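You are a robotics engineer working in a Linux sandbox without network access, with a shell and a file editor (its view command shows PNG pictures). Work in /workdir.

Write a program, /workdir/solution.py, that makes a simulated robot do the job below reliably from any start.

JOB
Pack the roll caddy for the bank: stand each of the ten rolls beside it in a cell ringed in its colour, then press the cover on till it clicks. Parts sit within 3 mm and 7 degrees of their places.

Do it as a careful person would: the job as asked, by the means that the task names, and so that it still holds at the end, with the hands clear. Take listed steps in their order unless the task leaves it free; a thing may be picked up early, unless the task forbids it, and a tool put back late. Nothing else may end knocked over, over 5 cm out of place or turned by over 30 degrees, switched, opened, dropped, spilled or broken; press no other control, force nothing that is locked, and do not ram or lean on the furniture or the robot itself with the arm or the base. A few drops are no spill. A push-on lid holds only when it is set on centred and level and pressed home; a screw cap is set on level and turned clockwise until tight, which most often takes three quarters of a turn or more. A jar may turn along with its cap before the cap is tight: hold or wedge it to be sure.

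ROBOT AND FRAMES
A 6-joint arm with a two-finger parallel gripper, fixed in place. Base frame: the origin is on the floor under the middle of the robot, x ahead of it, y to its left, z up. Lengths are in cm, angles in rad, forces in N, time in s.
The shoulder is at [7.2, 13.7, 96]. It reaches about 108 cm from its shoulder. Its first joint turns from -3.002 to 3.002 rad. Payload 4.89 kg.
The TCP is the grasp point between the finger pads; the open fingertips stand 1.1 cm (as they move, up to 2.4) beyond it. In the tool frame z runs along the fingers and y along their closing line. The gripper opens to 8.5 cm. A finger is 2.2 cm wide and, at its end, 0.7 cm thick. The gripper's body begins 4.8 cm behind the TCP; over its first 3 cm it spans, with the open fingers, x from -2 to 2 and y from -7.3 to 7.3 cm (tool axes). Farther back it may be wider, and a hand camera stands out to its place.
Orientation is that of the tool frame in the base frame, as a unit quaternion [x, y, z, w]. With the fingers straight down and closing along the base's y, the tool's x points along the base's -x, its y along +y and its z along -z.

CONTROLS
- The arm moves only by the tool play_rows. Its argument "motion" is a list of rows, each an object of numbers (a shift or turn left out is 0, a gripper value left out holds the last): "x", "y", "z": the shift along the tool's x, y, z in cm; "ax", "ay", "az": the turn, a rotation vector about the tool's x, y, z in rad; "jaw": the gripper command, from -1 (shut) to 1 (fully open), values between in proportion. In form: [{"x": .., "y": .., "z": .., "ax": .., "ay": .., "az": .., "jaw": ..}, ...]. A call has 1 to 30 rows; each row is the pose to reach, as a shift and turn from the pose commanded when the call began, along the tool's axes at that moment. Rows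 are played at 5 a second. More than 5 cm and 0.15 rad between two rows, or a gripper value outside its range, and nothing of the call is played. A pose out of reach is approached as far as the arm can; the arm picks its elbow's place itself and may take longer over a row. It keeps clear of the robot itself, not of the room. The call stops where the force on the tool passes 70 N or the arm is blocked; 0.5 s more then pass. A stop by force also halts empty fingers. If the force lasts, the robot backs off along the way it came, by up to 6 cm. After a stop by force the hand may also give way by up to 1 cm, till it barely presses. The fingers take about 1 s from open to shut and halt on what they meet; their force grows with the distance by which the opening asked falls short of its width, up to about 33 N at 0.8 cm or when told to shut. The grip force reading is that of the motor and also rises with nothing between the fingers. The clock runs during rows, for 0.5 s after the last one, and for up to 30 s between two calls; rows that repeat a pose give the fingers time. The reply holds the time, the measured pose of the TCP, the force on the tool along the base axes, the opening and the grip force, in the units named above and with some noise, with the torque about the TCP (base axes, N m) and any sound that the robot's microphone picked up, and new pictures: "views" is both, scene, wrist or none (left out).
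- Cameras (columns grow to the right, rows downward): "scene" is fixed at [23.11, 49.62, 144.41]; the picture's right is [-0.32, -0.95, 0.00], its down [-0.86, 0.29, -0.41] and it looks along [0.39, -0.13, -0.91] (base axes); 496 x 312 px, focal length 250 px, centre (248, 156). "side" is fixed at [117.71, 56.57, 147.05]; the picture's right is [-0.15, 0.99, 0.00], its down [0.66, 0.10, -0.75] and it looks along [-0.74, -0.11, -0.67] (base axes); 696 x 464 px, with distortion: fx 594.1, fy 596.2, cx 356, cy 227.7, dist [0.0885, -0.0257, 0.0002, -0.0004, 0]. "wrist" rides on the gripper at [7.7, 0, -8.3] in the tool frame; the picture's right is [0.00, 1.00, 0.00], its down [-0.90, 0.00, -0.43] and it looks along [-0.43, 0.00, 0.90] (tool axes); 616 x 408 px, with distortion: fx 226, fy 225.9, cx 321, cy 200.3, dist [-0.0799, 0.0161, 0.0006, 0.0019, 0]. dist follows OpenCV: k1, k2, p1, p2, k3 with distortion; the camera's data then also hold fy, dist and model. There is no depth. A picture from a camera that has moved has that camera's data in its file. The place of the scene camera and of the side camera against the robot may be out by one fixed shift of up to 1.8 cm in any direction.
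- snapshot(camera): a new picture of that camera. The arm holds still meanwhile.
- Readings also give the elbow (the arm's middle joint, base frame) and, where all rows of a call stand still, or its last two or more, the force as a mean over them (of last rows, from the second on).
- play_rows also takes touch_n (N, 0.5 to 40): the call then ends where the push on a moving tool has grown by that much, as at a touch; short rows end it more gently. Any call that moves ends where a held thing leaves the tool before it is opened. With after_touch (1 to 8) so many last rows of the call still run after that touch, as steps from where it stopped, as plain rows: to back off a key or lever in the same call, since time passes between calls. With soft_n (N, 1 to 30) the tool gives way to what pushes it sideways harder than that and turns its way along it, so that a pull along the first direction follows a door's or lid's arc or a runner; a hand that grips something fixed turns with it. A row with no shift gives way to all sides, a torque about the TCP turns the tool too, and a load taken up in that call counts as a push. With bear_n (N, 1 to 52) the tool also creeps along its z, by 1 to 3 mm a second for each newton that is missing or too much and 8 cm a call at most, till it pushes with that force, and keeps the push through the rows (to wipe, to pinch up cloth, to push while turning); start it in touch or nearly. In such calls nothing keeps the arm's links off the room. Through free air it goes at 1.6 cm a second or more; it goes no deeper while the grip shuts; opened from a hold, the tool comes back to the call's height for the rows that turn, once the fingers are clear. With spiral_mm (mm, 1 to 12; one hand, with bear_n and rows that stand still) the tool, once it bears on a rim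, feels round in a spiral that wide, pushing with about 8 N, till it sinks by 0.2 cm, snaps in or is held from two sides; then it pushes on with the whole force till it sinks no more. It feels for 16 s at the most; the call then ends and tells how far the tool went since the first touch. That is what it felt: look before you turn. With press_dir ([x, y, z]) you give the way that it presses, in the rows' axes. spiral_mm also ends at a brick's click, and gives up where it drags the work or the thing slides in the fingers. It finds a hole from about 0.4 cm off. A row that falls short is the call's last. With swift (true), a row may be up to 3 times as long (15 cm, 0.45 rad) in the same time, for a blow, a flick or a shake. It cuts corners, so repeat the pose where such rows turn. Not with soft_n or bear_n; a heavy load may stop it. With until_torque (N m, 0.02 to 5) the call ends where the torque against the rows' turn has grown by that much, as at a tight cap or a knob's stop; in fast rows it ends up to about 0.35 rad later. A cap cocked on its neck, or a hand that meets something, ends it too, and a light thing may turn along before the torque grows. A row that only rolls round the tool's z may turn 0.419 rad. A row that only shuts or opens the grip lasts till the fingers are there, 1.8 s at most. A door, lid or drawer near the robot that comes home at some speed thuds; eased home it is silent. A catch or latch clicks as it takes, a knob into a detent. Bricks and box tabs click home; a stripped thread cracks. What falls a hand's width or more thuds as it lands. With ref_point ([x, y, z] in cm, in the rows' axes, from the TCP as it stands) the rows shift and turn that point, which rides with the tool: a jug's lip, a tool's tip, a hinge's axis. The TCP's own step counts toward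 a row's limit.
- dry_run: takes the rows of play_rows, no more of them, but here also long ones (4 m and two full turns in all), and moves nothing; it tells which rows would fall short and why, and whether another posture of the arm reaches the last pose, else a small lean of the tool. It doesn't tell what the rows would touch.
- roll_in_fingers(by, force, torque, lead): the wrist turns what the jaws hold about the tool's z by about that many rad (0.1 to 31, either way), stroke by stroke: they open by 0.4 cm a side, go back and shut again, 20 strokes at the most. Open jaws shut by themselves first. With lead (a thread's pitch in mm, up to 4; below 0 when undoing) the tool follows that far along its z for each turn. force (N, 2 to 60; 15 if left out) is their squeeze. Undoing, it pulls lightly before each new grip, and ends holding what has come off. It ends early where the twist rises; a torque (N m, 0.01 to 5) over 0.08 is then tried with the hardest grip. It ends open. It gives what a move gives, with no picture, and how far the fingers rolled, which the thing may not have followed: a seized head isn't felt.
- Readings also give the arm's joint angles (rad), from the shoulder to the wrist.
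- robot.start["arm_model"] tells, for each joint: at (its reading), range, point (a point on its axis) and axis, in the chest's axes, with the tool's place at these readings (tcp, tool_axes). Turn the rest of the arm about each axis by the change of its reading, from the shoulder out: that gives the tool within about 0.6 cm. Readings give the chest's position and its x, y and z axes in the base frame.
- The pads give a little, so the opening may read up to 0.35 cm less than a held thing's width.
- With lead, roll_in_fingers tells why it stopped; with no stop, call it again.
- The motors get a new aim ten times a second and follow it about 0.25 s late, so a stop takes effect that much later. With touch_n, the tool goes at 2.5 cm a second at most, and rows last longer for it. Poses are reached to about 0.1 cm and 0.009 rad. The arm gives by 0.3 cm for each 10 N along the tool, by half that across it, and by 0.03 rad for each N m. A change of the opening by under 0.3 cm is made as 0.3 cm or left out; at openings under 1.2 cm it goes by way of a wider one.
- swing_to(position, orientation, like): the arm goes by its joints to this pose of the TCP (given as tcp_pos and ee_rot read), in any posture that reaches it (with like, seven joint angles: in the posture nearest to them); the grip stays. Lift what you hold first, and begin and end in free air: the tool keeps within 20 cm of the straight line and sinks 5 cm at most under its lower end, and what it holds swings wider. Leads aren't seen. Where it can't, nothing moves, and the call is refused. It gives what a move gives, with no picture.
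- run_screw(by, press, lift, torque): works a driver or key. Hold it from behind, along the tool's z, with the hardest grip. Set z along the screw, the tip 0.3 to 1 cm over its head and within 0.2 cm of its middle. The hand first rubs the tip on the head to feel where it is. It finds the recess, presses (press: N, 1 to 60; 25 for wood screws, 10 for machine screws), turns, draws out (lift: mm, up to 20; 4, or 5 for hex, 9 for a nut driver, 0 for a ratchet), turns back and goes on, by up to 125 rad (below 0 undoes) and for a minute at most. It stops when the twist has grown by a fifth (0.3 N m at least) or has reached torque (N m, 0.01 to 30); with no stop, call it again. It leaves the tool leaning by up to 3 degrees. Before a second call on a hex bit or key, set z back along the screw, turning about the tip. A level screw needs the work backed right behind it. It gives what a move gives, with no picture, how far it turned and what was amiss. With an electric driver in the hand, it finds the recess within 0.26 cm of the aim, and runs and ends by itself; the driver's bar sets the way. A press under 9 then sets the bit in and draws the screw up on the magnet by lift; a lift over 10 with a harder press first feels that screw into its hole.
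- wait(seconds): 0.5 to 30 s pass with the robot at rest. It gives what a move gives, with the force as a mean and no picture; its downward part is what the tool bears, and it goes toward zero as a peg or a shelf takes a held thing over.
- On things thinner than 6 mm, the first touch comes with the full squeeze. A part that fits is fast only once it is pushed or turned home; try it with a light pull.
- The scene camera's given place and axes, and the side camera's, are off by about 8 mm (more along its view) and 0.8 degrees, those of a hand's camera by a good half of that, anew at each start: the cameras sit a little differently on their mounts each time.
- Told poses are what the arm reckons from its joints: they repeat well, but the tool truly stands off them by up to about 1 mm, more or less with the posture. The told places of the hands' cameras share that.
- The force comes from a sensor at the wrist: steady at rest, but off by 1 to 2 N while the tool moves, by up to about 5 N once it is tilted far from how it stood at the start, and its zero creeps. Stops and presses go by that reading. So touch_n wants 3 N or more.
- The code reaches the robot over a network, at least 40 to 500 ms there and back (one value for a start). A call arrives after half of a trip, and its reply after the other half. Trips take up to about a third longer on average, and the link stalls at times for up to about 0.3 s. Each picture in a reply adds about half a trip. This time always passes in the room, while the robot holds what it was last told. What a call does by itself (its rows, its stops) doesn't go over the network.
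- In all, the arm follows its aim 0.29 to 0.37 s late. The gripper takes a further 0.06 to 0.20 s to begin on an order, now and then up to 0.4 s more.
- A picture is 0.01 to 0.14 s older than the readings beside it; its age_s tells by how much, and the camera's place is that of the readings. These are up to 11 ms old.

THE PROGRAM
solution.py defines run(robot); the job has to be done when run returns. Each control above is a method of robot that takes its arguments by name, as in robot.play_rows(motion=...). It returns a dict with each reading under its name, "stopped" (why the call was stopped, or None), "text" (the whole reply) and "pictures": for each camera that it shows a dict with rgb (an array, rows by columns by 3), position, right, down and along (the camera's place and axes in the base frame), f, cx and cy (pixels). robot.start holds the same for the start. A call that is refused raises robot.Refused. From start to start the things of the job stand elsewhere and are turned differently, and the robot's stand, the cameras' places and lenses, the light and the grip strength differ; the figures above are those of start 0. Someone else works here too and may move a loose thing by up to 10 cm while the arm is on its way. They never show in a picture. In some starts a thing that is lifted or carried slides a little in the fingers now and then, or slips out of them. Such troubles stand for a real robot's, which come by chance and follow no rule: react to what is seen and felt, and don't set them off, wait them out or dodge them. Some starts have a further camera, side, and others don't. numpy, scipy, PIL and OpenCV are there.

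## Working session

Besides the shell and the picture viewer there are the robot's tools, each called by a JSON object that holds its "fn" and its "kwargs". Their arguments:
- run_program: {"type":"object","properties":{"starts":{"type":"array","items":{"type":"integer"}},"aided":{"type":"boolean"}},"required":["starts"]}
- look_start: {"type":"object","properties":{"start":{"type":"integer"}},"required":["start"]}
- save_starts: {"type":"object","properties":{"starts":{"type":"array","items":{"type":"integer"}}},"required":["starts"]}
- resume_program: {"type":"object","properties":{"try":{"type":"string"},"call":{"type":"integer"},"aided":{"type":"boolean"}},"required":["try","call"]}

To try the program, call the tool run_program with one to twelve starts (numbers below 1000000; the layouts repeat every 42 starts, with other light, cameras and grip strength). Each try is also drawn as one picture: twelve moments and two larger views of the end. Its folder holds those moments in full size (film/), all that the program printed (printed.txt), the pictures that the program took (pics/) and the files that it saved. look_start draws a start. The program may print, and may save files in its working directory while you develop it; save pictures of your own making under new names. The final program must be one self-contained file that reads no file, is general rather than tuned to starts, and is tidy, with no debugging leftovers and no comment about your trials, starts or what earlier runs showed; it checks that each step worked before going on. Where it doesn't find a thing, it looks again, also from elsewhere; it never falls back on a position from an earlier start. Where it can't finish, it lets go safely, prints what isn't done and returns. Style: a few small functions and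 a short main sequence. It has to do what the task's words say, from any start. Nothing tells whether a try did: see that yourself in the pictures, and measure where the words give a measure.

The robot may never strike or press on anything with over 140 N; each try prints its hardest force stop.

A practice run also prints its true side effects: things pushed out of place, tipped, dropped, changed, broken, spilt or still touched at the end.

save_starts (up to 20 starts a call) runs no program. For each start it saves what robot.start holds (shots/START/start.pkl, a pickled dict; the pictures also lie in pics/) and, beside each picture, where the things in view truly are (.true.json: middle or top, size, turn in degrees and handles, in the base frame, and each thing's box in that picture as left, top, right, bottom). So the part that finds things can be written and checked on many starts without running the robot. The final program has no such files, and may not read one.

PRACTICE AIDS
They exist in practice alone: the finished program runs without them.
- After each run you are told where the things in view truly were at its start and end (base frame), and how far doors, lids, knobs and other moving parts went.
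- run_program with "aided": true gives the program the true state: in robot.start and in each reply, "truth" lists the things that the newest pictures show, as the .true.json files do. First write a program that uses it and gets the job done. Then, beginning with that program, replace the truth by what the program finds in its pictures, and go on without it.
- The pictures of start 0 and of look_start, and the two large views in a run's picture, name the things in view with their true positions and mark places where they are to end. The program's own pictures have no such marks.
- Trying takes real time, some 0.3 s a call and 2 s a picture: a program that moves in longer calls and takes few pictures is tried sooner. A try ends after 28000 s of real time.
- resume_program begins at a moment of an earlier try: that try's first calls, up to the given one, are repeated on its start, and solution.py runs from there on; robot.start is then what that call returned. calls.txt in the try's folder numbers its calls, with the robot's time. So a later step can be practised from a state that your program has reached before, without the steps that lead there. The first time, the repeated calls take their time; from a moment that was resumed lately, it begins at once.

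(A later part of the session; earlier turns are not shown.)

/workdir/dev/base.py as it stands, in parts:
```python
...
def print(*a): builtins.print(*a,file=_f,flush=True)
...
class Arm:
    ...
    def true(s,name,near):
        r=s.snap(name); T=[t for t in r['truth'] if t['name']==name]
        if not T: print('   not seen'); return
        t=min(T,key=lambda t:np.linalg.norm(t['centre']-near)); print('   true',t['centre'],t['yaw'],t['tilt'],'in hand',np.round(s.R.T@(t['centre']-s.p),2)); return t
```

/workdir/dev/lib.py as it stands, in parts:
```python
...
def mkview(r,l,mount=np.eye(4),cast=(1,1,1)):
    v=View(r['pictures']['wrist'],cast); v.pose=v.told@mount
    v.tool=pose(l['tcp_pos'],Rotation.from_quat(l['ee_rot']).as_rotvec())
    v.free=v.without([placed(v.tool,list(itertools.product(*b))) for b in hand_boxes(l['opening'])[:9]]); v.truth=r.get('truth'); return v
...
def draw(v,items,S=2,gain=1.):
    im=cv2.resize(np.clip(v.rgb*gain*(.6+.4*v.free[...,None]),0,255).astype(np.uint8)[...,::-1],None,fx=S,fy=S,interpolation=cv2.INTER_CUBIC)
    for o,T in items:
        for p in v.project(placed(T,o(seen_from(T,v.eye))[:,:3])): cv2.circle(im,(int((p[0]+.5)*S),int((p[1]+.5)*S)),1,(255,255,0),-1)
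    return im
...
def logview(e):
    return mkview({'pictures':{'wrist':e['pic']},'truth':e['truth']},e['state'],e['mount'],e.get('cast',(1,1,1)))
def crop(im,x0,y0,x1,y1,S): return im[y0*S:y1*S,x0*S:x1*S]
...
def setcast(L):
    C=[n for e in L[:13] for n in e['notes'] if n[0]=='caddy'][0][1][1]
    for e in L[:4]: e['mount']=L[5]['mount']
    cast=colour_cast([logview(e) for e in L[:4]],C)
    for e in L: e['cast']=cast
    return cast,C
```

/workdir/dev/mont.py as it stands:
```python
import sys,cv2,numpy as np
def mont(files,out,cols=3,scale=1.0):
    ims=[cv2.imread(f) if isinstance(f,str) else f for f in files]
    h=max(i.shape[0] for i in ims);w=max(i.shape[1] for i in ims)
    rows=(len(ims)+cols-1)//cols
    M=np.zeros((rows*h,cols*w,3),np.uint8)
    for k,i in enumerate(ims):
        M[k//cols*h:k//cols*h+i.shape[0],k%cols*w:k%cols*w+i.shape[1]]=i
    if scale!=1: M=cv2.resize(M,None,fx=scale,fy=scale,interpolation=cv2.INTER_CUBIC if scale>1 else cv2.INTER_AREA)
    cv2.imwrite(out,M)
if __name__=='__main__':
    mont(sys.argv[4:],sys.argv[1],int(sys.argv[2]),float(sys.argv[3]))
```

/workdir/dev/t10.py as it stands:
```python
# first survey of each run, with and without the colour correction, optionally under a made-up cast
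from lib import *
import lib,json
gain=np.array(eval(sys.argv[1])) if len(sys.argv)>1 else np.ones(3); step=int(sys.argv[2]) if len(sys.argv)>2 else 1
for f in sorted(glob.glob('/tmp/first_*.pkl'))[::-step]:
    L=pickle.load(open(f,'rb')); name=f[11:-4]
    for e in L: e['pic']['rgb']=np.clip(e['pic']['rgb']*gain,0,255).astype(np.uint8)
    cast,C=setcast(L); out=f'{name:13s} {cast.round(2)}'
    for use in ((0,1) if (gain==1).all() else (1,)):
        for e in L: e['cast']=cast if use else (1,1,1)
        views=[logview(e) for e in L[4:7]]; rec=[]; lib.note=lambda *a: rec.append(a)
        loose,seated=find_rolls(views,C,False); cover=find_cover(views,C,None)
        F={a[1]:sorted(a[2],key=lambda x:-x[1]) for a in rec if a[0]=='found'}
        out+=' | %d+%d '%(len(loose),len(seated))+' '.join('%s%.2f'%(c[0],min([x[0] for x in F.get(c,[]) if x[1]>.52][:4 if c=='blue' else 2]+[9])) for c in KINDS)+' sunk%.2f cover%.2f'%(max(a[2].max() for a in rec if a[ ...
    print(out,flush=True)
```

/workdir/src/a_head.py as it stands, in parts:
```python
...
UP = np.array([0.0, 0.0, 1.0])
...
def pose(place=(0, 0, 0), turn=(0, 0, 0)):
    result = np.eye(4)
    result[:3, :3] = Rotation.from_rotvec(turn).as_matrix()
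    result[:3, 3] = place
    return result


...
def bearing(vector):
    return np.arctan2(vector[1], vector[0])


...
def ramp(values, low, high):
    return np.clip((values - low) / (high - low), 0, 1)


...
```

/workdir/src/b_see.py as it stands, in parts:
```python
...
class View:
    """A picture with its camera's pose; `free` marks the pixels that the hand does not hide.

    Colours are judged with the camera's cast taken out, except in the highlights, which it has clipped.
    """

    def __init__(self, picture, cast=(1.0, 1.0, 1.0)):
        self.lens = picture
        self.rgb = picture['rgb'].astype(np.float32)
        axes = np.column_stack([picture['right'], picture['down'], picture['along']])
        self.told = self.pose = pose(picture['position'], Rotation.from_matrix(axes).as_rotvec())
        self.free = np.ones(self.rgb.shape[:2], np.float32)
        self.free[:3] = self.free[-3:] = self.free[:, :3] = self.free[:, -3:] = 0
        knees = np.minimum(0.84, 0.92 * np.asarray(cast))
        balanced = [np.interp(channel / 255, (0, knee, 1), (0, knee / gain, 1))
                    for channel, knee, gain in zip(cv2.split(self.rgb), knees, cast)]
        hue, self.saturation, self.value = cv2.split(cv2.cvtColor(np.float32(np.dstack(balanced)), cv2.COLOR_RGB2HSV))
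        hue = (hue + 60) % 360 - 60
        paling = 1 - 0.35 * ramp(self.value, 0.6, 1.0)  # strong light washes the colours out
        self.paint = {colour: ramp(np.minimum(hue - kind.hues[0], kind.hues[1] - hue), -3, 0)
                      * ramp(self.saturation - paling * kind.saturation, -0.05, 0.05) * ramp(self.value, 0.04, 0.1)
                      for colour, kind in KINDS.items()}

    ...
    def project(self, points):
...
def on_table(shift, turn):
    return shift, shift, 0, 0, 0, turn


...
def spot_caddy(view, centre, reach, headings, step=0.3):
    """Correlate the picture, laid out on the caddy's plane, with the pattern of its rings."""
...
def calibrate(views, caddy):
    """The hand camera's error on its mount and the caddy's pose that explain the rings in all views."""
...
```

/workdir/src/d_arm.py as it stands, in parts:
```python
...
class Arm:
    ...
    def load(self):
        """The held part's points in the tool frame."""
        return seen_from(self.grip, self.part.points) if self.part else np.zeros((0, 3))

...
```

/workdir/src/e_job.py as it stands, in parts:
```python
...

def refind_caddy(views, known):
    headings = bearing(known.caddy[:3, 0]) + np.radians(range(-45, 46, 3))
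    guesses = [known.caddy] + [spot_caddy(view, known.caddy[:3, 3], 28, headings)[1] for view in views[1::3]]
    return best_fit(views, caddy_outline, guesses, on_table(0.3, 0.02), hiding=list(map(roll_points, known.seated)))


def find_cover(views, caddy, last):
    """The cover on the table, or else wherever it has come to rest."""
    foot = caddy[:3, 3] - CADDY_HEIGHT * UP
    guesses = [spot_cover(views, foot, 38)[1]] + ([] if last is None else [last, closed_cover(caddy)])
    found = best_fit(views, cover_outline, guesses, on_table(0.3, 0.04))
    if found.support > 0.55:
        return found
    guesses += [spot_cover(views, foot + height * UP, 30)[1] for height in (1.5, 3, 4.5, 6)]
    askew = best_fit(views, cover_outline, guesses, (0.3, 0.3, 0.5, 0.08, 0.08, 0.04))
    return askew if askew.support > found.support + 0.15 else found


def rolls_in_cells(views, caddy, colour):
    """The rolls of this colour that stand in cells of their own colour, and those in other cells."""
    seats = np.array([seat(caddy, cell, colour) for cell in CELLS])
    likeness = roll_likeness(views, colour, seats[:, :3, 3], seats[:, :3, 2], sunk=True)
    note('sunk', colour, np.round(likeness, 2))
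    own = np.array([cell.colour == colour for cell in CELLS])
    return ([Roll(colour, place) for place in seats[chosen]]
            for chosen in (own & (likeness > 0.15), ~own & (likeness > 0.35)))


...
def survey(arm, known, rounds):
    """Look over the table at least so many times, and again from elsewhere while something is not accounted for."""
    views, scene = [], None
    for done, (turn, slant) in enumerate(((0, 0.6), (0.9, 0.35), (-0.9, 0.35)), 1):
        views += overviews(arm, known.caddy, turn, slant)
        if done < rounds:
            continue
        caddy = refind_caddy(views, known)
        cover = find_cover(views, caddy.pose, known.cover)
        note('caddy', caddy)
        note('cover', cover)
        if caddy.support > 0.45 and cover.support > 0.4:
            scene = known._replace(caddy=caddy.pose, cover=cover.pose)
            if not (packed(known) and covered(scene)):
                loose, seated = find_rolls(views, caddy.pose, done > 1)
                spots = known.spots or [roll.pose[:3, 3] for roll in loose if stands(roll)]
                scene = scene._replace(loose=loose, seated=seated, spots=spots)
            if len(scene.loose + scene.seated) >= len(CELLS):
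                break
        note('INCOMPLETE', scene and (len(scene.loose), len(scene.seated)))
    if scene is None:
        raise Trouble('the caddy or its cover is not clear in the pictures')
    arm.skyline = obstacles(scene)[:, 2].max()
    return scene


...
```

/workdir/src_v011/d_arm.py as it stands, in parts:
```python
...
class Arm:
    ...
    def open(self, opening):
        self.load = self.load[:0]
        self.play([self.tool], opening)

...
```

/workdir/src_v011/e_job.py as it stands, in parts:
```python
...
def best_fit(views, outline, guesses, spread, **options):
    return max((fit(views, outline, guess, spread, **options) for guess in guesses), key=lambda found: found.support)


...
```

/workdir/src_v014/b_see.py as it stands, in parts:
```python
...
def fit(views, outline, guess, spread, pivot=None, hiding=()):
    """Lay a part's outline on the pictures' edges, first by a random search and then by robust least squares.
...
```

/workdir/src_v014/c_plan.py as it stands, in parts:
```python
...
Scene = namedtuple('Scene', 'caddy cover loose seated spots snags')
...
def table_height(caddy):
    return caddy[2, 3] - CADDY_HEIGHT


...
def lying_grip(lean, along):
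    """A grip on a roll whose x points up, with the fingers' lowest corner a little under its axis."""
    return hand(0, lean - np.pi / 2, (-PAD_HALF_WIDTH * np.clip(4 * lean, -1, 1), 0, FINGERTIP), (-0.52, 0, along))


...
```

```bash
cd /workdir && cat > /tmp/blue.py <<'E'
import sys,glob,re,numpy as np
R=[]
for d in sorted(glob.glob('/workdir/runs/01[0-4]_*')):
    L=open(d+'/out.txt').read().split('\n'); cz=None
    for i,l in enumerate(L):
        m=re.search(r' caddy S[\d.]+\[([^\]]*)\]',l)
        if m: cz=float(m[1].split()[2])
        m=re.search(r' take blue roll S[\d.]+\[([^\]]*)\]',l)
        if m:
            z=float(m[1].split()[2]); g=[x for x in L[i+1:i+3] if ' gripped ' in x]
            if g and 1.3<z-cz+3.6<1.8: R.append((round(z-cz+3.6,2),z,float(g[0].split()[4]),d[-8:]))
R.sort(); print(len(R),np.percentile([r[0] for r in R],[0,10,50,90,100])); print(R[:14]); print([r for r in R if r[2]>2.35])
E
python /tmp/blue.py; grep -h "SLID" runs/01[014]_*/out.txt | head -20; python - <<'E'
import json
for t in json.load(open('/workdir/shots/160/pics/000_side.true.json')) if isinstance(json.load(open('/workdir/shots/160/pics/000_side.true.json')),list) else list(json.load(open('/workdir/shots/160/pics/000_side.true.json')).values())[-1]:
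    if 'rest' in str(t) or 'blue coin' in str(t): print(t)
E
```

```text
194 [1.3   1.373 1.46  1.52  1.75 ]
[(1.3, 77.36, 2.21, '_start27'), (1.31, 77.26, 2.2, '_start20'), (1.32, 77.27, 2.25, '_start20'), (1.33, 77.28, 2.67, '_start20'), (1.33, 77.3, 2.2, 'start166'), (1.34, 77.33, 2.24, '_start30'), (1.34, 77.35, 2.2, '_start16'), (1.35, 77.34, 2.2, '_start15'), (1.35, 77.34, 2.2, '_start15'), (1.36, 77.25, 2.2, '_start14'), (1.36, 77.31, 2.19, '_start41'), (1.36, 77.31, 2.2, '_start20'), (1.36, 77.35, 2.24, '_start15'), (1.36, 77.39, 2.64, 'start160')]
[(1.33, 77.28, 2.67, '_start20'), (1.36, 77.39, 2.64, 'start160'), (1.37, 77.4, 2.69, 'start160')]
380 v38 c139 SLID [ 0.22  0.04 -0.26] 0.03
362 v49 c158 SLID [-0.02  0.02  0.08] 0.10
462 v59 c201 SLID [ 0.07  0.02 -0.17] 0.06
517 v64 c223 SLID [ 0.22  0.02 -0.32] 0.02
568 v69 c244 SLID [ 0.04  0.01 -0.17] 0.09
543 v66 c230 SLID [ 0.05 -0.01  0.16] 0.05
584 v71 c249 SLID [-0.11 -0.05  0.56] 0.01
368 v43 c162 SLID [ 0.15 -0.03 -0.19] 0.05
356 v42 c150 SLID [ 0.02 -0.01 -0.06] 0.08
408 v47 c171 SLID [ 0.09  0.   -0.32] 0.12
481 v57 c202 SLID [-0.03 -0.02  0.16] 0.06
702 v75 c287 SLID [-0.14 -0.06  0.16] 0.08
389 v43 c162 SLID [ 0.13  0.02 -0.08] 0.06
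356 v33 c117 SLID [ 0.08  0.05 -0.21] 0.00
562 v48 c183 SLID [ 0.03 -0.05 -0.12] 0.05
326 v38 c139 SLID [ 0.08  0.02 -0.06] 0.05
708 v73 c291 SLID [-0.04  0.    0.08] 0.09
675 v60 c188 SLID [ 0.24  0.11 -0.25] 0.04
945 v80 c272 SLID [-0.09 -0.03  0.71] 0.01
397 v38 c139 SLID [ 0.27 -0.08 -0.2 ] 0.02
{'name': 'blue coin roll', 'centre': [59.3, 53.7, 77.5], 'size': [2.2, 2.2, 8.0], 'yaw': -126.0, 'tilt': 90, 'foot_top_z': [76.4, 78.6], 'box': [326, 357, 374, 410]}
{'name': 'blue coin roll', 'centre': [56.7, 50.1, 77.5], 'size': [2.2, 2.2, 8.0], 'yaw': -126.0, 'tilt': 90, 'foot_top_z': [76.4, 78.6], 'box': [304, 338, 351, 389]}
{'name': 'blue coin roll', 'centre': [54.1, 46.6, 77.5], 'size': [2.2, 2.2, 8.0], 'yaw': -126.0, 'tilt': 90, 'foot_top_z': [76.4, 78.6], 'box': [282, 321, 329, 370]}
{'name': 'blue coin roll', 'centre': [51.5, 43.0, 77.5], 'size': [2.2, 2.2, 8.0], 'yaw': -126.0, 'tilt': 90, 'foot_top_z': [76.4, 78.6], 'box': [261, 303, 308, 351]}
{'name': 'roll rest', 'centre': [55.4, 48.4, 76.4], 'size': [9.2, 17.6, 0.8], 'yaw': -36.0, 'tilt': 0, 'foot_top_z': [76.0, 76.8], 'box': [254, 302, 382, 422]}
```

```bash
cd /workdir && python - <<'E'
p='src/b_see.py'; s=open(p).read()
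old=s[s.index("        self.rgb = picture['rgb'].astype(np.float32)\n"):s.index("        hue = (hue + 60)")]
new='''        self.rgb = np.float32(picture['rgb'] / cast)
        axes = np.column_stack([picture['right'], picture['down'], picture['along']])
        self.told = self.pose = pose(picture['position'], Rotation.from_matrix(axes).as_rotvec())
        self.free = np.ones(self.rgb.shape[:2], np.float32)
        self.free[:3] = self.free[-3:] = self.free[:, :3] = self.free[:, -3:] = 0
        clipped = ramp(picture['rgb'], 215, 255)
        balanced = np.minimum(self.rgb / 255, 1) * (1 - clipped) + clipped
        hue, self.saturation, self.value = cv2.split(cv2.cvtColor(np.float32(balanced), cv2.COLOR_RGB2HSV))
'''
s=s.replace(old,new).replace("cast=(1.0, 1.0, 1.0)","cast=1.0")
s=s.replace("""    Colours are judged with the camera's cast taken out, except in the highlights, which it has clipped.
""","""    The camera's colour cast is taken out, and a colour that the camera has clipped counts as fully bright.
""")
open(p,'w').write(s)
p='dev/t10.py'; s=open(p).read()
s=s.replace("((0,1) if (gain==1).all() else (1,))","(1,)")
s=s.replace("+' sunk%.2f","+' true su%.2f false su%.2f/%.2f'%(min(x[1] for c in F for x in F[c][:4 if c=='blue' else 2]),*max([(x[1],x[0]) for c in F for x in F[c][4 if c=='blue' else 2:]]+[(0,0)]))+' sunk%.2f")
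s=s.replace("[::-step]:","[::-1][int(sys.argv[3])::step]:")
open(p,'w').write(s)
E
export OMP_NUM_THREADS=1 OPENBLAS_NUM_THREADS=1
(python dev/t10.py '[1,1,1]' 2 0 > /tmp/a.txt & python dev/t10.py '[1,1,1]' 2 1 > /tmp/b.txt; wait); sort /tmp/a.txt /tmp/b.txt
```

```text
Traceback (most recent call last):
  File "/workdir/dev/t10.py", line 14, in <module>
    out+=' | %d+%d '%(len(loose),len(seated))+' '.join('%s%.2f'%(c[0],min([x[0] for x in F.get(c,[]) if x[1]>.52][:4 if c=='blue' else 2]+[9])) for c in KINDS)+' true su%.2f false su%.2f/%.2f'%(min(x[1] for c in F for x in F[c][:4 if c=='blue' else 2]),*max([(x[1],x[0]) for c in F for x in F[c][4 if c=='blue' else 2:]]+[(0,0)]))+' sunk%.2f cover%.2f'%(max(a[2].max() for a in rec if a[0]=='sunk'),cover.support)
                                                                                                                                                                                                  ~~~^^^^^^^^^^^^^^^^^^^^^^^^^^^^^^^^^^^^^^^^^^^^^^^^^^^^^^^
ValueError: min() iterable argument is empty
Traceback (most recent call last):
  File "/workdir/dev/t10.py", line 14, in <module>
    out+=' | %d+%d '%(len(loose),len(seated))+' '.join('%s%.2f'%(c[0],min([x[0] for x in F.get(c,[]) if x[1]>.52][:4 if c=='blue' else 2]+[9])) for c in KINDS)+' true su%.2f false su%.2f/%.2f'%(min(x[1] for c in F for x in F[c][:4 if c=='blue' else 2]),*max([(x[1],x[0]) for c in F for x in F[c][4 if c=='blue' else 2:]]+[(0,0)]))+' sunk%.2f cover%.2f'%(max(a[2].max() for a in rec if a[0]=='sunk'),cover.support)
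                                                                                                                                                                                                  ~~~^^^^^^^^^^^^^^^^^^^^^^^^^^^^^^^^^^^^^^^^^^^^^^^^^^^^^^^
ValueError: min() iterable argument is empty
```

```bash
cd /workdir && sed -i "s/clipped = ramp(picture\['rgb'\], 215, 255)/clipped = ramp(picture['rgb'] \/ 255, 0.84, 1.0)/" src/b_see.py
export OMP_NUM_THREADS=1 OPENBLAS_NUM_THREADS=1
(python dev/t10.py '[1,1,1]' 2 0 > /tmp/a.txt & python dev/t10.py '[1,1,1]' 2 1 > /tmp/b.txt; wait); sort /tmp/a.txt /tmp/b.txt
```

```text
010_start0    [1.24 1.18 1.18] | 10+0 g0.60 o0.66 r0.36 b0.89 true su0.61 false su0.38/-0.02 sunk0.03 cover0.71
010_start2    [0.89 0.84 0.84] | 10+0 g0.65 o0.71 r0.68 b0.88 true su0.75 false su0.32/0.18 sunk0.03 cover0.89
010_start3    [0.95 0.97 1.03] | 9+0 g0.51 o0.66 r0.63 b0.88 true su0.40 false su0.34/0.25 sunk0.01 cover0.91
010_start4    [1.08 1.06 1.03] | 9+0 g0.59 o0.79 r0.78 b0.65 true su0.47 false su0.40/0.06 sunk0.04 cover0.52
010_start6    [1.08 1.03 1.03] | 10+0 g0.47 o0.67 r0.56 b0.86 true su0.70 false su0.34/0.20 sunk0.03 cover0.90
010_start9    [0.91 0.96 0.94] | 10+0 g0.62 o0.60 r0.61 b0.88 true su0.68 false su0.44/0.14 sunk0.07 cover0.62
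011_start13   [0.89 0.89 0.87] | 10+0 g0.51 o0.71 r0.58 b0.73 true su0.68 false su0.34/0.22 sunk0.11 cover0.75
011_start14   [0.78 0.82 0.8 ] | 10+0 g0.68 o0.78 r0.70 b0.72 true su0.68 false su0.36/0.33 sunk0.06 cover0.51
011_start15   [0.95 0.9  0.88] | 10+0 g0.47 o0.69 r0.21 b0.66 true su0.70 false su0.44/0.12 sunk0.18 cover0.83
011_start16   [0.99 1.   1.02] | 10+0 g0.64 o0.44 r0.45 b0.86 true su0.63 false su0.30/0.14 sunk0.23 cover0.59
011_start17   [0.83 0.87 0.89] | 10+0 g0.60 o0.74 r0.63 b0.74 true su0.74 false su0.42/0.11 sunk0.15 cover0.73
011_start18   [0.94 1.01 1.05] | 10+0 g0.42 o0.62 r0.42 b0.84 true su0.77 false su0.38/-0.03 sunk0.03 cover0.80
011_start19   [1.1  1.08 1.13] | 10+0 g0.61 o0.65 r0.64 b0.84 true su0.76 false su0.32/0.30 sunk0.17 cover0.79
011_start20   [1.18 1.15 1.16] | 10+0 g0.62 o0.68 r0.47 b0.82 true su0.62 false su0.32/0.19 sunk0.11 cover0.83
011_start21   [1.   0.97 0.99] | 10+0 g0.54 o0.76 r0.56 b0.82 true su0.64 false su0.43/0.04 sunk0.16 cover0.49
011_start41   [0.93 0.97 0.99] | 10+0 g0.72 o0.74 r0.63 b0.71 true su0.76 false su0.37/0.32 sunk0.05 cover0.83
012_start22   [1.06 1.08 1.13] | 10+0 g0.57 o0.75 r0.51 b0.82 true su0.76 false su0.34/0.30 sunk0.13 cover0.78
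012_start23   [0.99 0.99 0.96] | 10+0 g0.67 o0.50 r0.54 b0.80 true su0.74 false su0.38/0.32 sunk0.18 cover0.82
012_start24   [0.77 0.78 0.8 ] | 10+0 g0.64 o0.74 r0.65 b0.82 true su0.64 false su0.35/0.09 sunk0.07 cover0.48
012_start25   [0.96 0.94 0.91] | 10+0 g0.62 o0.67 r0.57 b0.76 true su0.65 false su0.33/0.20 sunk0.22 cover0.83
012_start26   [0.98 0.97 0.95] | 10+0 g0.67 o0.59 r0.51 b0.88 true su0.75 false su0.34/0.22 sunk0.19 cover0.88
012_start27   [1.14 1.12 1.08] | 10+0 g0.49 o0.67 r0.62 b0.74 true su0.76 false su0.35/0.23 sunk0.16 cover0.79
013_start28   [0.95 0.95 0.96] | 10+0 g0.65 o0.60 r0.69 b0.85 true su0.68 false su0.42/0.11 sunk0.10 cover0.66
013_start29   [1.05 1.05 1.07] | 10+0 g0.51 o0.62 r0.66 b0.85 true su0.78 false su0.45/0.10 sunk0.04 cover0.84
013_start30   [1.04 1.01 1.02] | 10+0 g0.60 o0.50 r0.67 b0.84 true su0.75 false su0.53/0.09 sunk0.04 cover0.92
013_start31   [1.09 1.08 1.09] | 10+0 g0.59 o0.68 r0.48 b0.85 true su0.67 false su0.39/0.11 sunk0.16 cover0.74
013_start32   [1.1  1.1  1.12] | 10+0 g0.58 o0.56 r0.60 b0.75 true su0.67 false su0.31/0.11 sunk0.13 cover0.60
013_start33   [1.   1.02 1.05] | 10+0 g0.60 o0.49 r0.59 b0.75 true su0.76 false su0.39/0.11 sunk0.13 cover0.72
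014_start131  [0.89 0.92 0.93] | 10+0 g0.66 o0.71 r0.70 b0.66 true su0.66 false su0.38/0.18 sunk0.07 cover0.69
014_start133  [1.09 1.12 1.14] | 10+0 g0.53 o0.60 r0.67 b0.72 true su0.66 false su0.32/0.27 sunk0.06 cover0.76
014_start134  [1.21 1.14 1.17] | 10+0 g0.54 o0.62 r0.46 b0.81 true su0.65 false su0.46/0.02 sunk0.12 cover0.51
014_start136  [1.08 1.05 1.01] | 10+0 g0.46 o0.57 r0.47 b0.73 true su0.66 false su0.38/0.20 sunk0.22 cover0.56
014_start137  [1.13 1.09 1.07] | 10+0 g0.47 o0.46 r0.49 b0.88 true su0.67 false su0.35/0.27 sunk0.18 cover0.56
014_start160  [0.95 0.85 0.77] | 10+0 g0.66 o0.71 r0.81 b0.77 true su0.79 false su0.40/0.11 sunk0.11 cover0.79
014_start161  [0.61 0.59 0.58] | 9+0 g0.57 o0.68 r0.84 b0.78 true su0.48 false su0.43/0.13 sunk0.21 cover0.50
014_start162  [1.25 1.19 1.21] | 10+0 g0.41 o0.36 r0.39 b0.80 true su0.57 false su0.33/0.22 sunk0.09 cover0.57
014_start163  [1.6  1.05 0.82] | 10+0 g0.52 o0.62 r0.42 b0.77 true su0.67 false su0.48/0.19 sunk0.01 cover0.80
014_start164  [0.93 0.92 0.95] | 10+0 g0.61 o0.80 r0.50 b0.75 true su0.65 false su0.36/0.31 sunk0.31 cover0.64
014_start165  [0.94 0.97 0.99] | 10+0 g0.58 o0.66 r0.67 b0.86 true su0.74 false su0.33/0.12 sunk0.11 cover0.86
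014_start166  [1.03 1.07 1.07] | 10+0 g0.63 o0.75 r0.74 b0.85 true su0.78 false su0.39/0.18 sunk0.09 cover0.70
```

```bash
cd /workdir && cat > /tmp/low.py <<'E'
import sys; sys.path.insert(0,'/workdir/dev')
from lib import *
ims=[]
for name in ('014_start161','012_start24','011_start21'):
    L=pickle.load(open(f'/tmp/first_{name}.pkl','rb')); cast,C=setcast(L)
    views=[logview(e) for e in L[4:7]]; cv=[n for n in L[6]['notes'] if n[0]=='cover'][0][1][1]
    print(name,'joint',fit(views,cover_outline,cv,on_table(.3,.04)).support,'single',[(round(f.support,2),(f.pose[:3,3]-cv[:3,3]).round(2).tolist()) for f in (fit([v],cover_outline,cv,on_table(.3,.04)) for v in views)])
    f=fit(views,cover_outline,cv,(.3,.3,.3,0,0,.04)); print('  free z',f.support,(f.pose[:3,3]-cv[:3,3]).round(2), 'caddy z',C[2,3].round(2))
    for v in views:
        im=draw(v,[(cover_outline,cv)],3); c=v.project(cv[:3,3]+7*UP); x,y=int(np.clip(c[0]-100,0,416)),int(np.clip(c[1]-55,0,290))
        ims.append(crop(im,x,y,x+200,y+110,3))
mont(ims,'/tmp/v.png',3)
E
python /tmp/low.py
```

```text
014_start161 joint 0.5001352637930024 single [(np.float64(0.89), [0.13, 0.12, 0.0]), (np.float64(0.9), [0.0, -0.0, 0.0]), (np.float64(0.91), [-0.13, -0.1, 0.0])]
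  free z 0.5005228859831102 [ 0.01  0.01 -0.04] caddy z 79.58
012_start24 joint 0.48255078124894635 single [(np.float64(0.9), [0.11, 0.09, 0.0]), (np.float64(0.94), [0.01, -0.03, 0.0]), (np.float64(0.97), [-0.17, -0.09, 0.0])]
  free z 0.4789735366555382 [ 0.03  0.   -0.06] caddy z 79.53
011_start21 joint 0.48963914982202456 single [(np.float64(0.8), [0.1, 0.07, 0.0]), (np.float64(0.79), [0.0, -0.01, 0.0]), (np.float64(0.89), [-0.16, -0.07, 0.0])]
  free z 0.5464662964100472 [ 0.12  0.04 -0.2 ] caddy z 79.56
```

View /tmp/v.png

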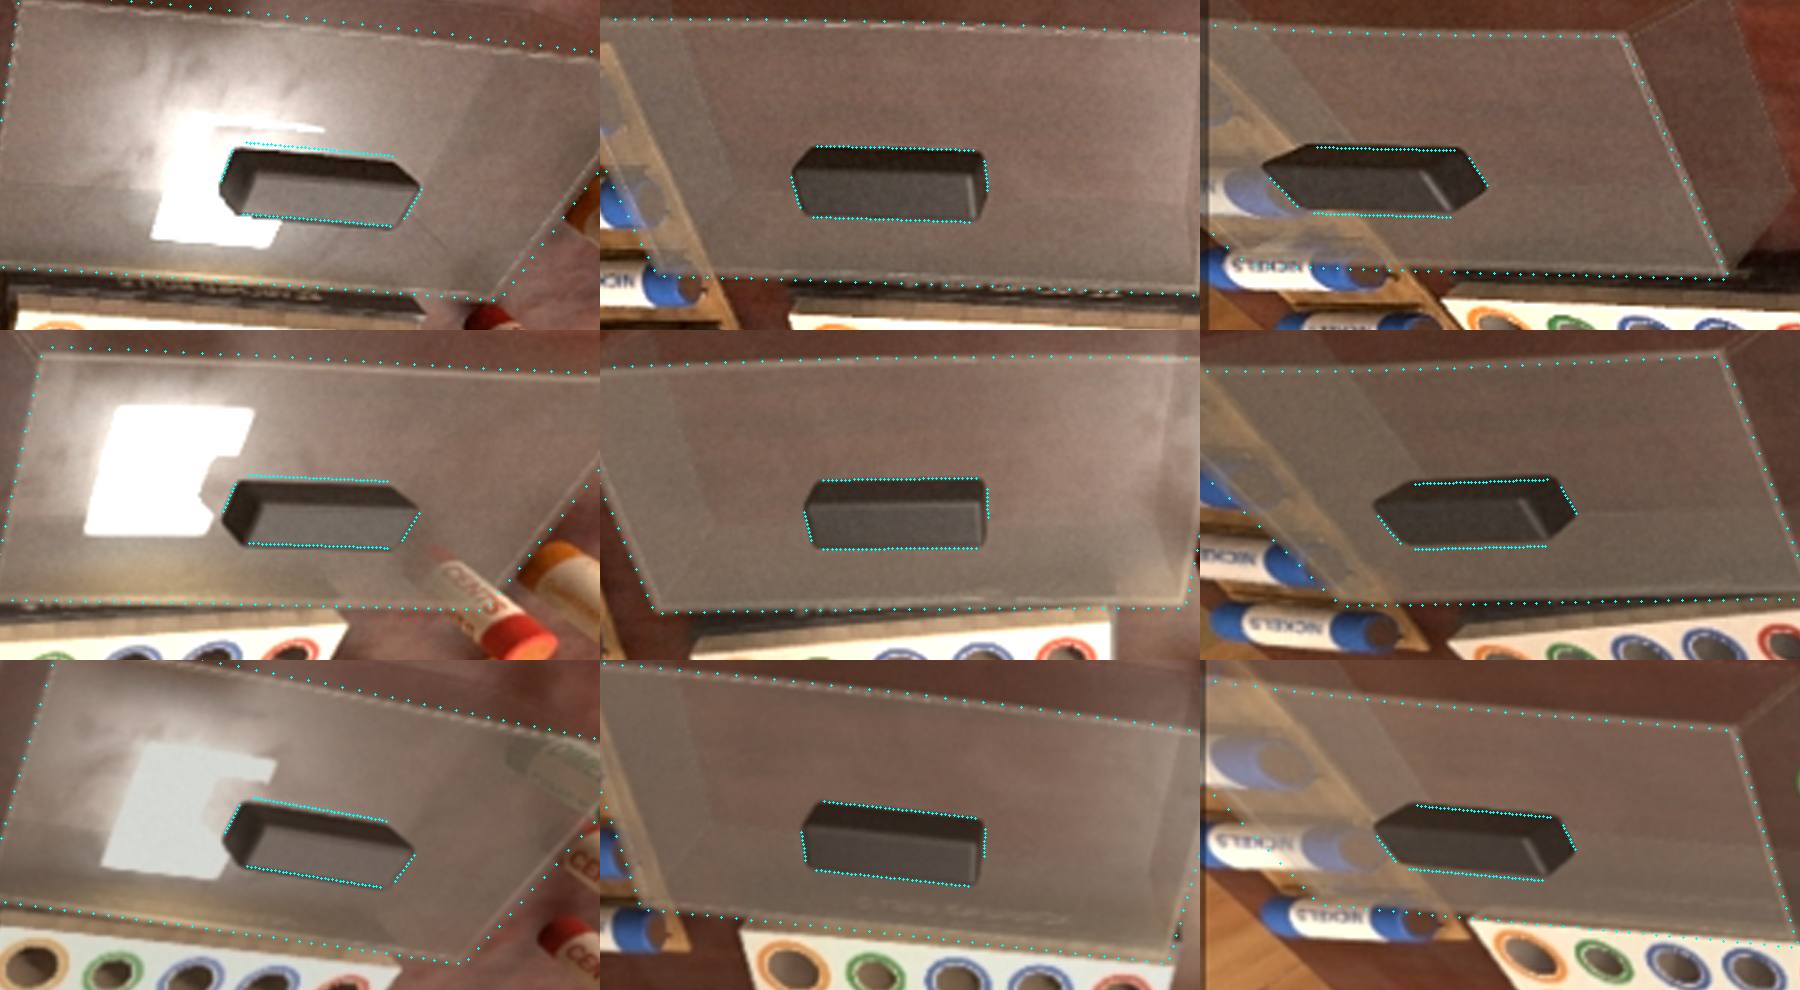

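```bash
cd /workdir && python - <<'E'
p='src/e_job.py'; s=open(p).read()
old=s[s.index("def refind_caddy"):s.index("def find_cover")]
new='''def refind_caddy(views, known):
    """Find the caddy again, and shift the views to agree on it: the arm's reckoning varies with its posture."""
    headings = bearing(known.caddy[:3, 0]) + np.radians(range(-45, 46, 3))
    guesses = [known.caddy] + [spot_caddy(view, known.caddy[:3, 3], 28, headings)[1] for view in views[1::3]]
    hiding = list(map(roll_points, known.seated))
    caddy = best_fit(views, caddy_outline, guesses, on_table(0.3, 0.02), hiding=hiding).pose
    for view in views:
        own = fit([view], caddy_outline, caddy, on_table(0.1, 0), hiding=hiding)
        if own.support > 0.5:
            view.pose = caddy @ np.linalg.inv(own.pose) @ view.pose
    return fit(views, caddy_outline, caddy, on_table(0.05, 0.005), hiding=hiding)


'''
s=s.replace(old,new); open(p,'w').write(s)
p='dev/t10.py'; s=open(p).read()
s=s.replace("        loose,seated=find_rolls","        cf=refind_caddy(views,Scene(C,None,[],[],[],[])); C=cf.pose; out+=' caddy%.2f'%cf.support\n        loose,seated=find_rolls")
s=s.replace("    print(out,flush=True)","    print(out,'bluez',np.round([r.pose[2,3]-table_height(C) for r in loose if r.colour=='blue'],2),flush=True)")
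open(p,'w').write(s)
E
export OMP_NUM_THREADS=1 OPENBLAS_NUM_THREADS=1
(python dev/t10.py '[1,1,1]' 2 0 > /tmp/a.txt & python dev/t10.py '[1,1,1]' 2 1 > /tmp/b.txt; wait); sort /tmp/a.txt /tmp/b.txt | cut -c5-13,31-
```

```text
start0    caddy0.92 | 10+0 g0.61 o0.66 r0.37 b0.89 true su0.62 false su0.36/0.33 sunk0.03 cover0.90 bluez [1.46 1.45 1.46 1.45]
start2    caddy0.95 | 10+0 g0.65 o0.70 r0.67 b0.89 true su0.73 false su0.35/0.23 sunk0.03 cover0.89 bluez [1.5  1.42 1.43 1.49]
start3    caddy0.95 | 9+0 g0.51 o0.66 r0.63 b0.88 true su0.34 false su0.37/0.33 sunk0.01 cover0.94 bluez [1.4  1.39 1.38 1.39]
start4    caddy0.95 | 10+0 g0.59 o0.41 r0.81 b0.00 true su0.76 false su0.43/0.03 sunk0.04 cover0.88 bluez [1.49 1.55 1.52 1.5 ]
start6    caddy0.94 | 10+0 g0.48 o0.66 r0.57 b0.86 true su0.62 false su0.34/0.20 sunk0.03 cover0.89 bluez [1.45 1.44 1.45 1.47]
start9    caddy0.95 | 10+0 g0.62 o0.61 r0.61 b0.88 true su0.75 false su0.44/0.17 sunk0.07 cover0.90 bluez [1.48 1.5  1.47 1.48]
start13   caddy0.91 | 10+0 g0.50 o0.71 r0.58 b0.74 true su0.71 false su0.33/0.33 sunk0.11 cover0.77 bluez [1.41 1.39 1.43 1.45]
start14   caddy0.95 | 10+0 g0.71 o0.79 r0.72 b0.73 true su0.78 false su0.37/0.34 sunk0.04 cover0.87 bluez [1.41 1.43 1.42 1.41]
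start15   caddy0.93 | 10+0 g0.47 o0.70 r0.20 b0.64 true su0.72 false su0.40/0.10 sunk0.18 cover0.86 bluez [1.39 1.42 1.39 1.41]
start16   caddy0.93 | 10+0 g0.63 o0.52 r0.43 b0.86 true su0.70 false su0.32/0.11 sunk0.24 cover0.92 bluez [1.4  1.41 1.4  1.41]
start17   caddy0.93 | 10+0 g0.62 o0.74 r0.63 b0.74 true su0.75 false su0.42/0.12 sunk0.14 cover0.79 bluez [1.37 1.37 1.38 1.37]
start18   caddy0.89 | 10+0 g0.41 o0.62 r0.45 b0.84 true su0.76 false su0.45/0.11 sunk0.03 cover0.81 bluez [1.45 1.42 1.41 1.43]
start19   caddy0.92 | 10+0 g0.59 o0.67 r0.65 b0.84 true su0.77 false su0.34/0.31 sunk0.17 cover0.87 bluez [1.46 1.42 1.41 1.43]
start20   caddy0.88 | 10+0 g0.59 o0.65 r0.46 b0.83 true su0.62 false su0.31/0.31 sunk0.11 cover0.84 bluez [1.33 1.29 1.27 1.25]
start21   caddy0.94 | 10+0 g0.60 o0.79 r0.56 b0.84 true su0.81 false su0.41/0.03 sunk0.16 cover0.83 bluez [1.42 1.41 1.42 1.43]
start41   caddy0.95 | 10+0 g0.71 o0.70 r0.63 b0.73 true su0.82 false su0.37/0.33 sunk0.03 cover0.84 bluez [1.38 1.32 1.37 1.41]
start22   caddy0.92 | 10+0 g0.57 o0.78 r0.43 b0.85 true su0.77 false su0.37/0.31 sunk0.12 cover0.92 bluez [1.45 1.47 1.44 1.49]
start23   caddy0.94 | 10+0 g0.66 o0.52 r0.53 b0.80 true su0.74 false su0.38/0.33 sunk0.18 cover0.89 bluez [1.4  1.4  1.4  1.42]
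start24   caddy0.94 | 10+0 g0.73 o0.79 r0.68 b0.88 true su0.80 false su0.37/0.18 sunk0.06 cover0.93 bluez [1.4  1.4  1.4  1.42]
start25   caddy0.91 | 10+0 g0.62 o0.67 r0.55 b0.79 true su0.59 false su0.34/0.31 sunk0.22 cover0.89 bluez [1.39 1.36 1.31 1.43]
start26   caddy0.94 | 10+0 g0.67 o0.59 r0.51 b0.88 true su0.75 false su0.32/0.22 sunk0.19 cover0.88 bluez [1.42 1.44 1.46 1.44]
start27   caddy0.88 | 10+0 g0.50 o0.69 r0.62 b0.74 true su0.75 false su0.32/0.21 sunk0.16 cover0.85 bluez [1.39 1.42 1.41 1.45]
start28   caddy0.93 | 10+0 g0.65 o0.67 r0.70 b0.86 true su0.82 false su0.40/0.12 sunk0.12 cover0.90 bluez [1.42 1.4  1.42 1.42]
start29   caddy0.91 | 10+0 g0.51 o0.61 r0.65 b0.85 true su0.79 false su0.46/0.10 sunk0.04 cover0.84 bluez [1.47 1.48 1.51 1.45]
start30   caddy0.90 | 10+0 g0.60 o0.51 r0.67 b0.84 true su0.80 false su0.40/0.15 sunk0.04 cover0.92 bluez [1.4  1.4  1.41 1.42]
start31   caddy0.89 | 10+0 g0.59 o0.69 r0.50 b0.86 true su0.73 false su0.40/0.10 sunk0.16 cover0.80 bluez [1.39 1.38 1.42 1.4 ]
start32   caddy0.93 | 10+0 g0.64 o0.59 r0.59 b0.77 true su0.79 false su0.33/0.33 sunk0.16 cover0.93 bluez [1.48 1.49 1.44 1.46]
start33   caddy0.94 | 10+0 g0.59 o0.49 r0.60 b0.76 true su0.79 false su0.39/0.11 sunk0.14 cover0.86 bluez [1.38 1.38 1.36 1.38]
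start131  caddy0.93 | 10+0 g0.67 o0.74 r0.71 b0.66 true su0.73 false su0.39/0.16 sunk0.08 cover0.90 bluez [1.45 1.48 1.46 1.47]
start133  caddy0.86 | 10+0 g0.58 o0.62 r0.68 b0.75 true su0.75 false su0.31/0.28 sunk0.07 cover0.92 bluez [1.41 1.39 1.44 1.39]
start134  caddy0.88 | 10+0 g0.56 o0.62 r0.50 b0.84 true su0.74 false su0.46/0.02 sunk0.14 cover0.91 bluez [1.39 1.38 1.42 1.42]
start136  caddy0.92 | 10+0 g0.51 o0.58 r0.47 b0.75 true su0.72 false su0.37/0.15 sunk0.22 cover0.84 bluez [1.43 1.45 1.49 1.47]
start137  caddy0.89 | 10+0 g0.47 o0.50 r0.50 b0.89 true su0.74 false su0.35/0.17 sunk0.16 cover0.89 bluez [1.41 1.44 1.44 1.43]
start160  caddy0.94 | 10+0 g0.64 o0.69 r0.80 b0.77 true su0.79 false su0.44/0.07 sunk0.11 cover0.83 bluez [1.35 1.37 1.39 1.35]
start161  caddy0.93 | 10+0 g0.59 o0.70 r0.64 b0.80 true su0.69 false su0.37/0.20 sunk0.21 cover0.90 bluez [1.5  1.51 1.51 1.49]
start162  caddy0.79 | 10+0 g0.41 o0.39 r0.39 b0.85 true su0.64 false su0.33/0.23 sunk0.08 cover0.87 bluez [1.36 1.35 1.37 1.36]
start163  caddy0.92 | 10+0 g0.51 o0.62 r0.43 b0.78 true su0.66 false su0.48/0.18 sunk0.01 cover0.82 bluez [1.45 1.36 1.36 1.41]
start164  caddy0.94 | 10+0 g0.60 o0.79 r0.51 b0.76 true su0.69 false su0.35/0.31 sunk0.31 cover0.91 bluez [1.42 1.39 1.38 1.4 ]
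start165  caddy0.92 | 10+0 g0.56 o0.65 r0.67 b0.86 true su0.75 false su0.38/0.18 sunk0.11 cover0.87 bluez [1.35 1.34 1.34 1.36]
start166  caddy0.93 | 10+0 g0.64 o0.75 r0.74 b0.87 true su0.79 false su0.37/0.16 sunk0.13 cover0.91 bluez [1.31 1.31 1.33 1.36]
```

```bash
cd /workdir && python - <<'E'
p='src/e_job.py'; s=open(p).read()
s=s.replace("    if found.support > 0.55:\n        return found\n    guesses +=","    if found.support > 0.6:\n        return found\n    guesses +=")
s=s.replace("caddy.support > 0.45 and cover.support > 0.4:","caddy.support > 0.45 and cover.support > 0.5:")
s=s.replace("(own & (likeness > 0.15), ~own & (likeness > 0.35))","(own & (likeness > 0.18), ~own & (likeness > 0.42))")
open(p,'w').write(s)
p='src/c_plan.py'; s=open(p).read()
s=s.replace("(-0.52, 0, along)","(-0.47, 0, along)"); open(p,'w').write(s)
p='dev/t10.py'; s=open(p).read()
s=s.replace("    cast,C=setcast(L); out=f'{name:13s} {cast.round(2)}'\n","""    cast,C=setcast(L); out=f'{name:13s} {cast.round(2)}'
    if (gain!=1).any():
        raw=[mkview({'pictures':{'wrist':e['pic']}},e['state']) for e in L[:4]]
        try: m,c2=calibrate(raw,pose((1,-1,0))@C); out+=' cal%.2f'%np.linalg.norm(c2[:3,3]-C[:3,3])
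        except Trouble as t: out+=' CALFAIL'
        P=pickle.load(open(f"shots/{name.split('start')[1]}/start.pkl",'rb'))['pictures'] if os.path.exists(f"shots/{name.split('start')[1]}") else {}
        for cam,p in P.items():
            p['rgb']=np.clip(p['rgb']*gain,0,255).astype(np.uint8); sc,c2=spot_caddy(View(p),(35,0,79.6),110,np.radians(range(0,360,6)),.4) if cam!='side' else (0,C)
            out+=' %s%.2f%s'%(cam[0],sc,'!' if np.linalg.norm(c2[:3,3]-C[:3,3])>4 else '')
""")
open(p,'w').write(s)
E
export OMP_NUM_THREADS=1 OPENBLAS_NUM_THREADS=1
(for g in '[.65,1,1.5]' '[.8,1.35,.8]' '[.4,.4,.4]'; do echo $g; python dev/t10.py $g 6 3; done > /tmp/a.txt & for g in '[1.2,.75,1.3]' '[1.6,1.6,1.6]' '[1.6,1.1,.6]'; do echo $g; python dev/t10.py $g 6 3; done > /tmp/b.txt; wait); cat /tmp/a.txt /tmp/b.txt | sed 's/bluez.*//'
```

```text
[.65,1,1.5]
014_start163  [1.04 1.05 1.24] cal0.05 s0.58 w0.34! s0.00 caddy0.90 | 10+0 g0.52 o0.47 r0.45 b0.59 true su0.66 false su0.47/0.16 sunk0.01 cover0.83 
014_start134  [0.78 1.14 1.65] cal0.10 caddy0.81 | 10+0 g0.58 o0.64 r0.47 b0.50 true su0.74 false su0.33/0.31 sunk0.10 cover0.91 
013_start30   [0.67 1.01 1.46] cal0.06 s0.55 w0.30! s0.00 caddy0.86 | 10+0 g0.60 o0.49 r0.65 b0.80 true su0.81 false su0.53/0.10 sunk0.04 cover0.92 
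012_start24   [0.5  0.78 1.19] cal0.06 s0.61 w0.63 s0.00 caddy0.94 | 10+0 g0.74 o0.79 r0.68 b0.88 true su0.80 false su0.38/0.08 sunk0.06 cover0.93 
011_start19   [0.71 1.08 1.52] cal0.07 s0.62 w0.55 s0.00 caddy0.85 | 10+0 g0.60 o0.65 r0.59 b0.81 true su0.78 false su0.34/0.33 sunk0.18 cover0.87 
011_start13   [0.57 0.89 1.3 ] cal0.02 s0.56 w0.40 s0.00 caddy0.88 | 10+0 g0.52 o0.71 r0.58 b0.73 true su0.71 false su0.33/0.22 sunk0.11 cover0.77 
010_start0    [0.8  1.18 1.57] cal0.02 s0.52 w0.30! s0.00 caddy0.81 | 10+0 g0.60 o0.64 r0.38 b0.49 true su0.62 false su0.41/0.15 sunk0.02 cover0.89 
[.8,1.35,.8]
014_start163  [1.28 1.42 0.66] cal0.04 s0.65 w0.34! s0.00 caddy0.84 | 10+0 g0.21 o0.47 r0.45 b0.78 true su0.65 false su0.43/0.16 sunk0.02 cover0.83 
014_start134  [0.96 1.51 0.93] cal0.09 caddy0.82 | 10+0 g0.28 o0.66 r0.50 b0.84 true su0.75 false su0.36/0.31 sunk0.14 cover0.91 
013_start30   [0.83 1.36 0.82] cal0.06 s0.60 w0.29! s0.00 caddy0.85 | 10+0 g0.53 o0.52 r0.67 b0.84 true su0.81 false su0.45/0.06 sunk0.02 cover0.92 
012_start24   [0.61 1.04 0.63] cal0.06 s0.67 w0.63 s0.00 caddy0.94 | 10+0 g0.73 o0.79 r0.69 b0.88 true su0.79 false su0.39/0.09 sunk0.06 cover0.93 
011_start19   [0.87 1.46 0.9 ] cal0.08 s0.67 w0.66 s0.00 caddy0.85 | 10+0 g0.36 o0.68 r0.65 b0.84 true su0.78 false su0.34/0.31 sunk0.08 cover0.87 
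011_start13   [0.71 1.2  0.69] cal0.02 s0.64 w0.49 s0.00 caddy0.88 | 10+0 g0.50 o0.71 r0.59 b0.73 true su0.71 false su0.35/0.23 sunk0.11 cover0.78 
010_start0    [0.99 1.57 0.95] cal0.02 s0.59 w0.26! s0.00 caddy0.86 | 10+0 g0.15 o0.67 r0.40 b0.89 true su0.62 false su0.38/0.22 sunk0.00 cover0.90 
[.4,.4,.4]
014_start163  [0.64 0.42 0.33] cal0.05 s0.75 w0.40 s0.00 caddy0.92 | 10+0 g0.51 o0.47 r0.45 b0.78 true su0.66 false su0.32/0.17 sunk0.02 cover0.83 
014_start134  [0.48 0.45 0.46] cal0.10 caddy0.88 | 10+0 g0.56 o0.65 r0.51 b0.83 true su0.75 false su0.37/0.11 sunk0.14 cover0.92 
013_start30   [0.41 0.4  0.41] cal0.06 s0.69 w0.32! s0.00 caddy0.90 | 10+0 g0.60 o0.52 r0.68 b0.84 true su0.81 false su0.45/0.08 sunk0.03 cover0.92 
012_start24   [0.31 0.31 0.32] cal0.06 s0.79 w0.83 s0.00 caddy0.94 | 10+0 g0.73 o0.79 r0.69 b0.88 true su0.80 false su0.38/0.09 sunk0.08 cover0.92 
011_start19   [0.44 0.43 0.45] cal0.07 s0.81 w0.74 s0.00 caddy0.92 | 10+0 g0.59 o0.68 r0.66 b0.84 true su0.77 false su0.35/0.31 sunk0.17 cover0.87 
011_start13   [0.35 0.35 0.35] cal0.02 s0.74 w0.63 s0.00 caddy0.91 | 10+0 g0.49 o0.70 r0.58 b0.74 true su0.70 false su0.43/0.10 sunk0.12 cover0.77 
010_start0    [0.49 0.47 0.47] cal0.02 s0.64 w0.31! s0.00 caddy0.93 | 10+0 g0.62 o0.68 r0.40 b0.89 true su0.62 false su0.38/0.22 sunk0.03 cover0.90 
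[1.2,.75,1.3]
014_start163  [1.92 0.79 1.07] cal0.05 s0.63 w0.32! s0.00 caddy0.92 | 10+0 g0.50 o0.37 r0.26 b0.77 true su0.63 false su0.42/0.12 sunk0.04 cover0.83 
014_start134  [1.45 0.85 1.51] cal0.10 caddy0.80 | 10+0 g0.56 o0.56 r0.38 b0.85 true su0.74 false su0.34/0.15 sunk0.14 cover0.91 
013_start30   [1.24 0.76 1.33] cal0.06 s0.54 w0.32! s0.00 caddy0.86 | 10+0 g0.60 o0.46 r0.66 b0.84 true su0.81 false su0.41/0.15 sunk0.04 cover0.92 
012_start24   [0.92 0.58 1.03] cal0.06 s0.63 w0.65 s0.00 caddy0.94 | 10+0 g0.73 o0.79 r0.69 b0.88 true su0.80 false su0.36/0.19 sunk0.06 cover0.93 
011_start19   [1.31 0.81 1.44] cal0.08 s0.64 w0.62 s0.00 caddy0.84 | 10+0 g0.62 o0.59 r0.50 b0.85 true su0.78 false su0.33/0.31 sunk0.17 cover0.86 
011_start13   [1.06 0.66 1.13] cal0.02 s0.62 w0.49 s0.00 caddy0.88 | 10+0 g0.50 o0.72 r0.58 b0.74 true su0.70 false su0.48/0.14 sunk0.11 cover0.77 
010_start0    [1.49 0.88 1.48] cal0.03 s0.57 w0.31! s0.00 caddy0.83 | 10+0 g0.61 o0.55 r0.32 b0.88 true su0.59 false su0.36/0.27 sunk0.03 cover0.91 
[1.6,1.6,1.6]
014_start163  [2.09 1.63 1.32] CALFAIL s0.60 w0.30! s0.00 caddy0.74 | 8+0 g0.34 o0.16 r9.00 b0.44 true su0.24 false su0.35/0.06 sunk0.19 cover0.82 
014_start134  [1.9  1.64 1.7 ] CALFAIL caddy0.27 | 10+0 g0.57 o0.28 r0.31 b0.78 true su0.61 false su0.32/0.25 sunk0.19 cover0.50 
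013_start30   [1.66 1.61 1.5 ] CALFAIL s0.58 w0.34! s0.00 caddy0.59 | 10+0 g0.60 o0.18 r0.33 b0.86 true su0.76 false su0.40/0.17 sunk0.04 cover0.90 
012_start24   [1.23 1.24 1.27] cal0.05 s0.73 w0.77 s0.00 caddy0.85 | 10+0 g0.72 o0.67 r0.62 b0.89 true su0.75 false su0.38/0.09 sunk0.06 cover0.92 
011_start19   [1.75 1.66 1.56] CALFAIL s0.65 w0.45 s0.00 caddy0.46 | 10+0 g0.67 o0.20 r0.24 b0.86 true su0.77 false su0.31/0.28 sunk0.19 cover0.72 
011_start13   [1.42 1.42 1.39] cal0.03 s0.61 w0.45 s0.00 caddy0.65 | 10+0 g0.50 o0.60 r0.39 b0.73 true su0.70 false su0.36/0.18 sunk0.10 cover0.76 
010_start0    [1.97 1.69 1.62] CALFAIL s0.41 w0.30! s0.00 caddy0.22 | 10+0 g0.70 o0.28 r0.29 b0.62 true su0.53 false su0.39/0.22 sunk0.08 cover0.69 
[1.6,1.1,.6]
014_start163  [2.09 1.16 0.49] cal0.05 s0.53 w0.32! s0.00 caddy0.93 | 8+0 g0.31 o0.26 r9.00 b0.43 true su0.30 false su0.50/0.11 sunk0.16 cover0.82 
014_start134  [1.9  1.25 0.7 ] cal0.10 caddy0.84 | 10+0 g0.56 o0.25 r0.23 b0.83 true su0.75 false su0.33/0.27 sunk0.14 cover0.91 
013_start30   [1.66 1.11 0.61] cal0.06 s0.49 w0.34! s0.00 caddy0.88 | 10+0 g0.60 o0.22 r0.25 b0.84 true su0.79 false su0.40/0.15 sunk0.04 cover0.93 
012_start24   [1.23 0.85 0.47] cal0.06 s0.60 w0.70 s0.00 caddy0.93 | 10+0 g0.73 o0.68 r0.62 b0.88 true su0.77 false su0.35/0.09 sunk0.06 cover0.93 
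011_start19   [1.75 1.19 0.67] cal0.08 s0.55 w0.39 s0.00 caddy0.88 | 9+0 g0.63 o0.20 r0.58 b0.84 true su0.35 false su0.34/0.29 sunk0.16 cover0.86 
011_start13   [1.42 0.98 0.52] cal0.02 s0.56 w0.47 s0.00 caddy0.87 | 10+0 g0.50 o0.62 r0.38 b0.73 true su0.70 false su0.46/0.11 sunk0.11 cover0.78 
010_start0    [1.97 1.29 0.71] cal0.02 s0.36! w0.32! s0.00 caddy0.88 | 8+0 g0.60 o0.24 r9.00 b0.89 true su0.31 false su0.41/0.22 sunk0.05 cover0.90 
```

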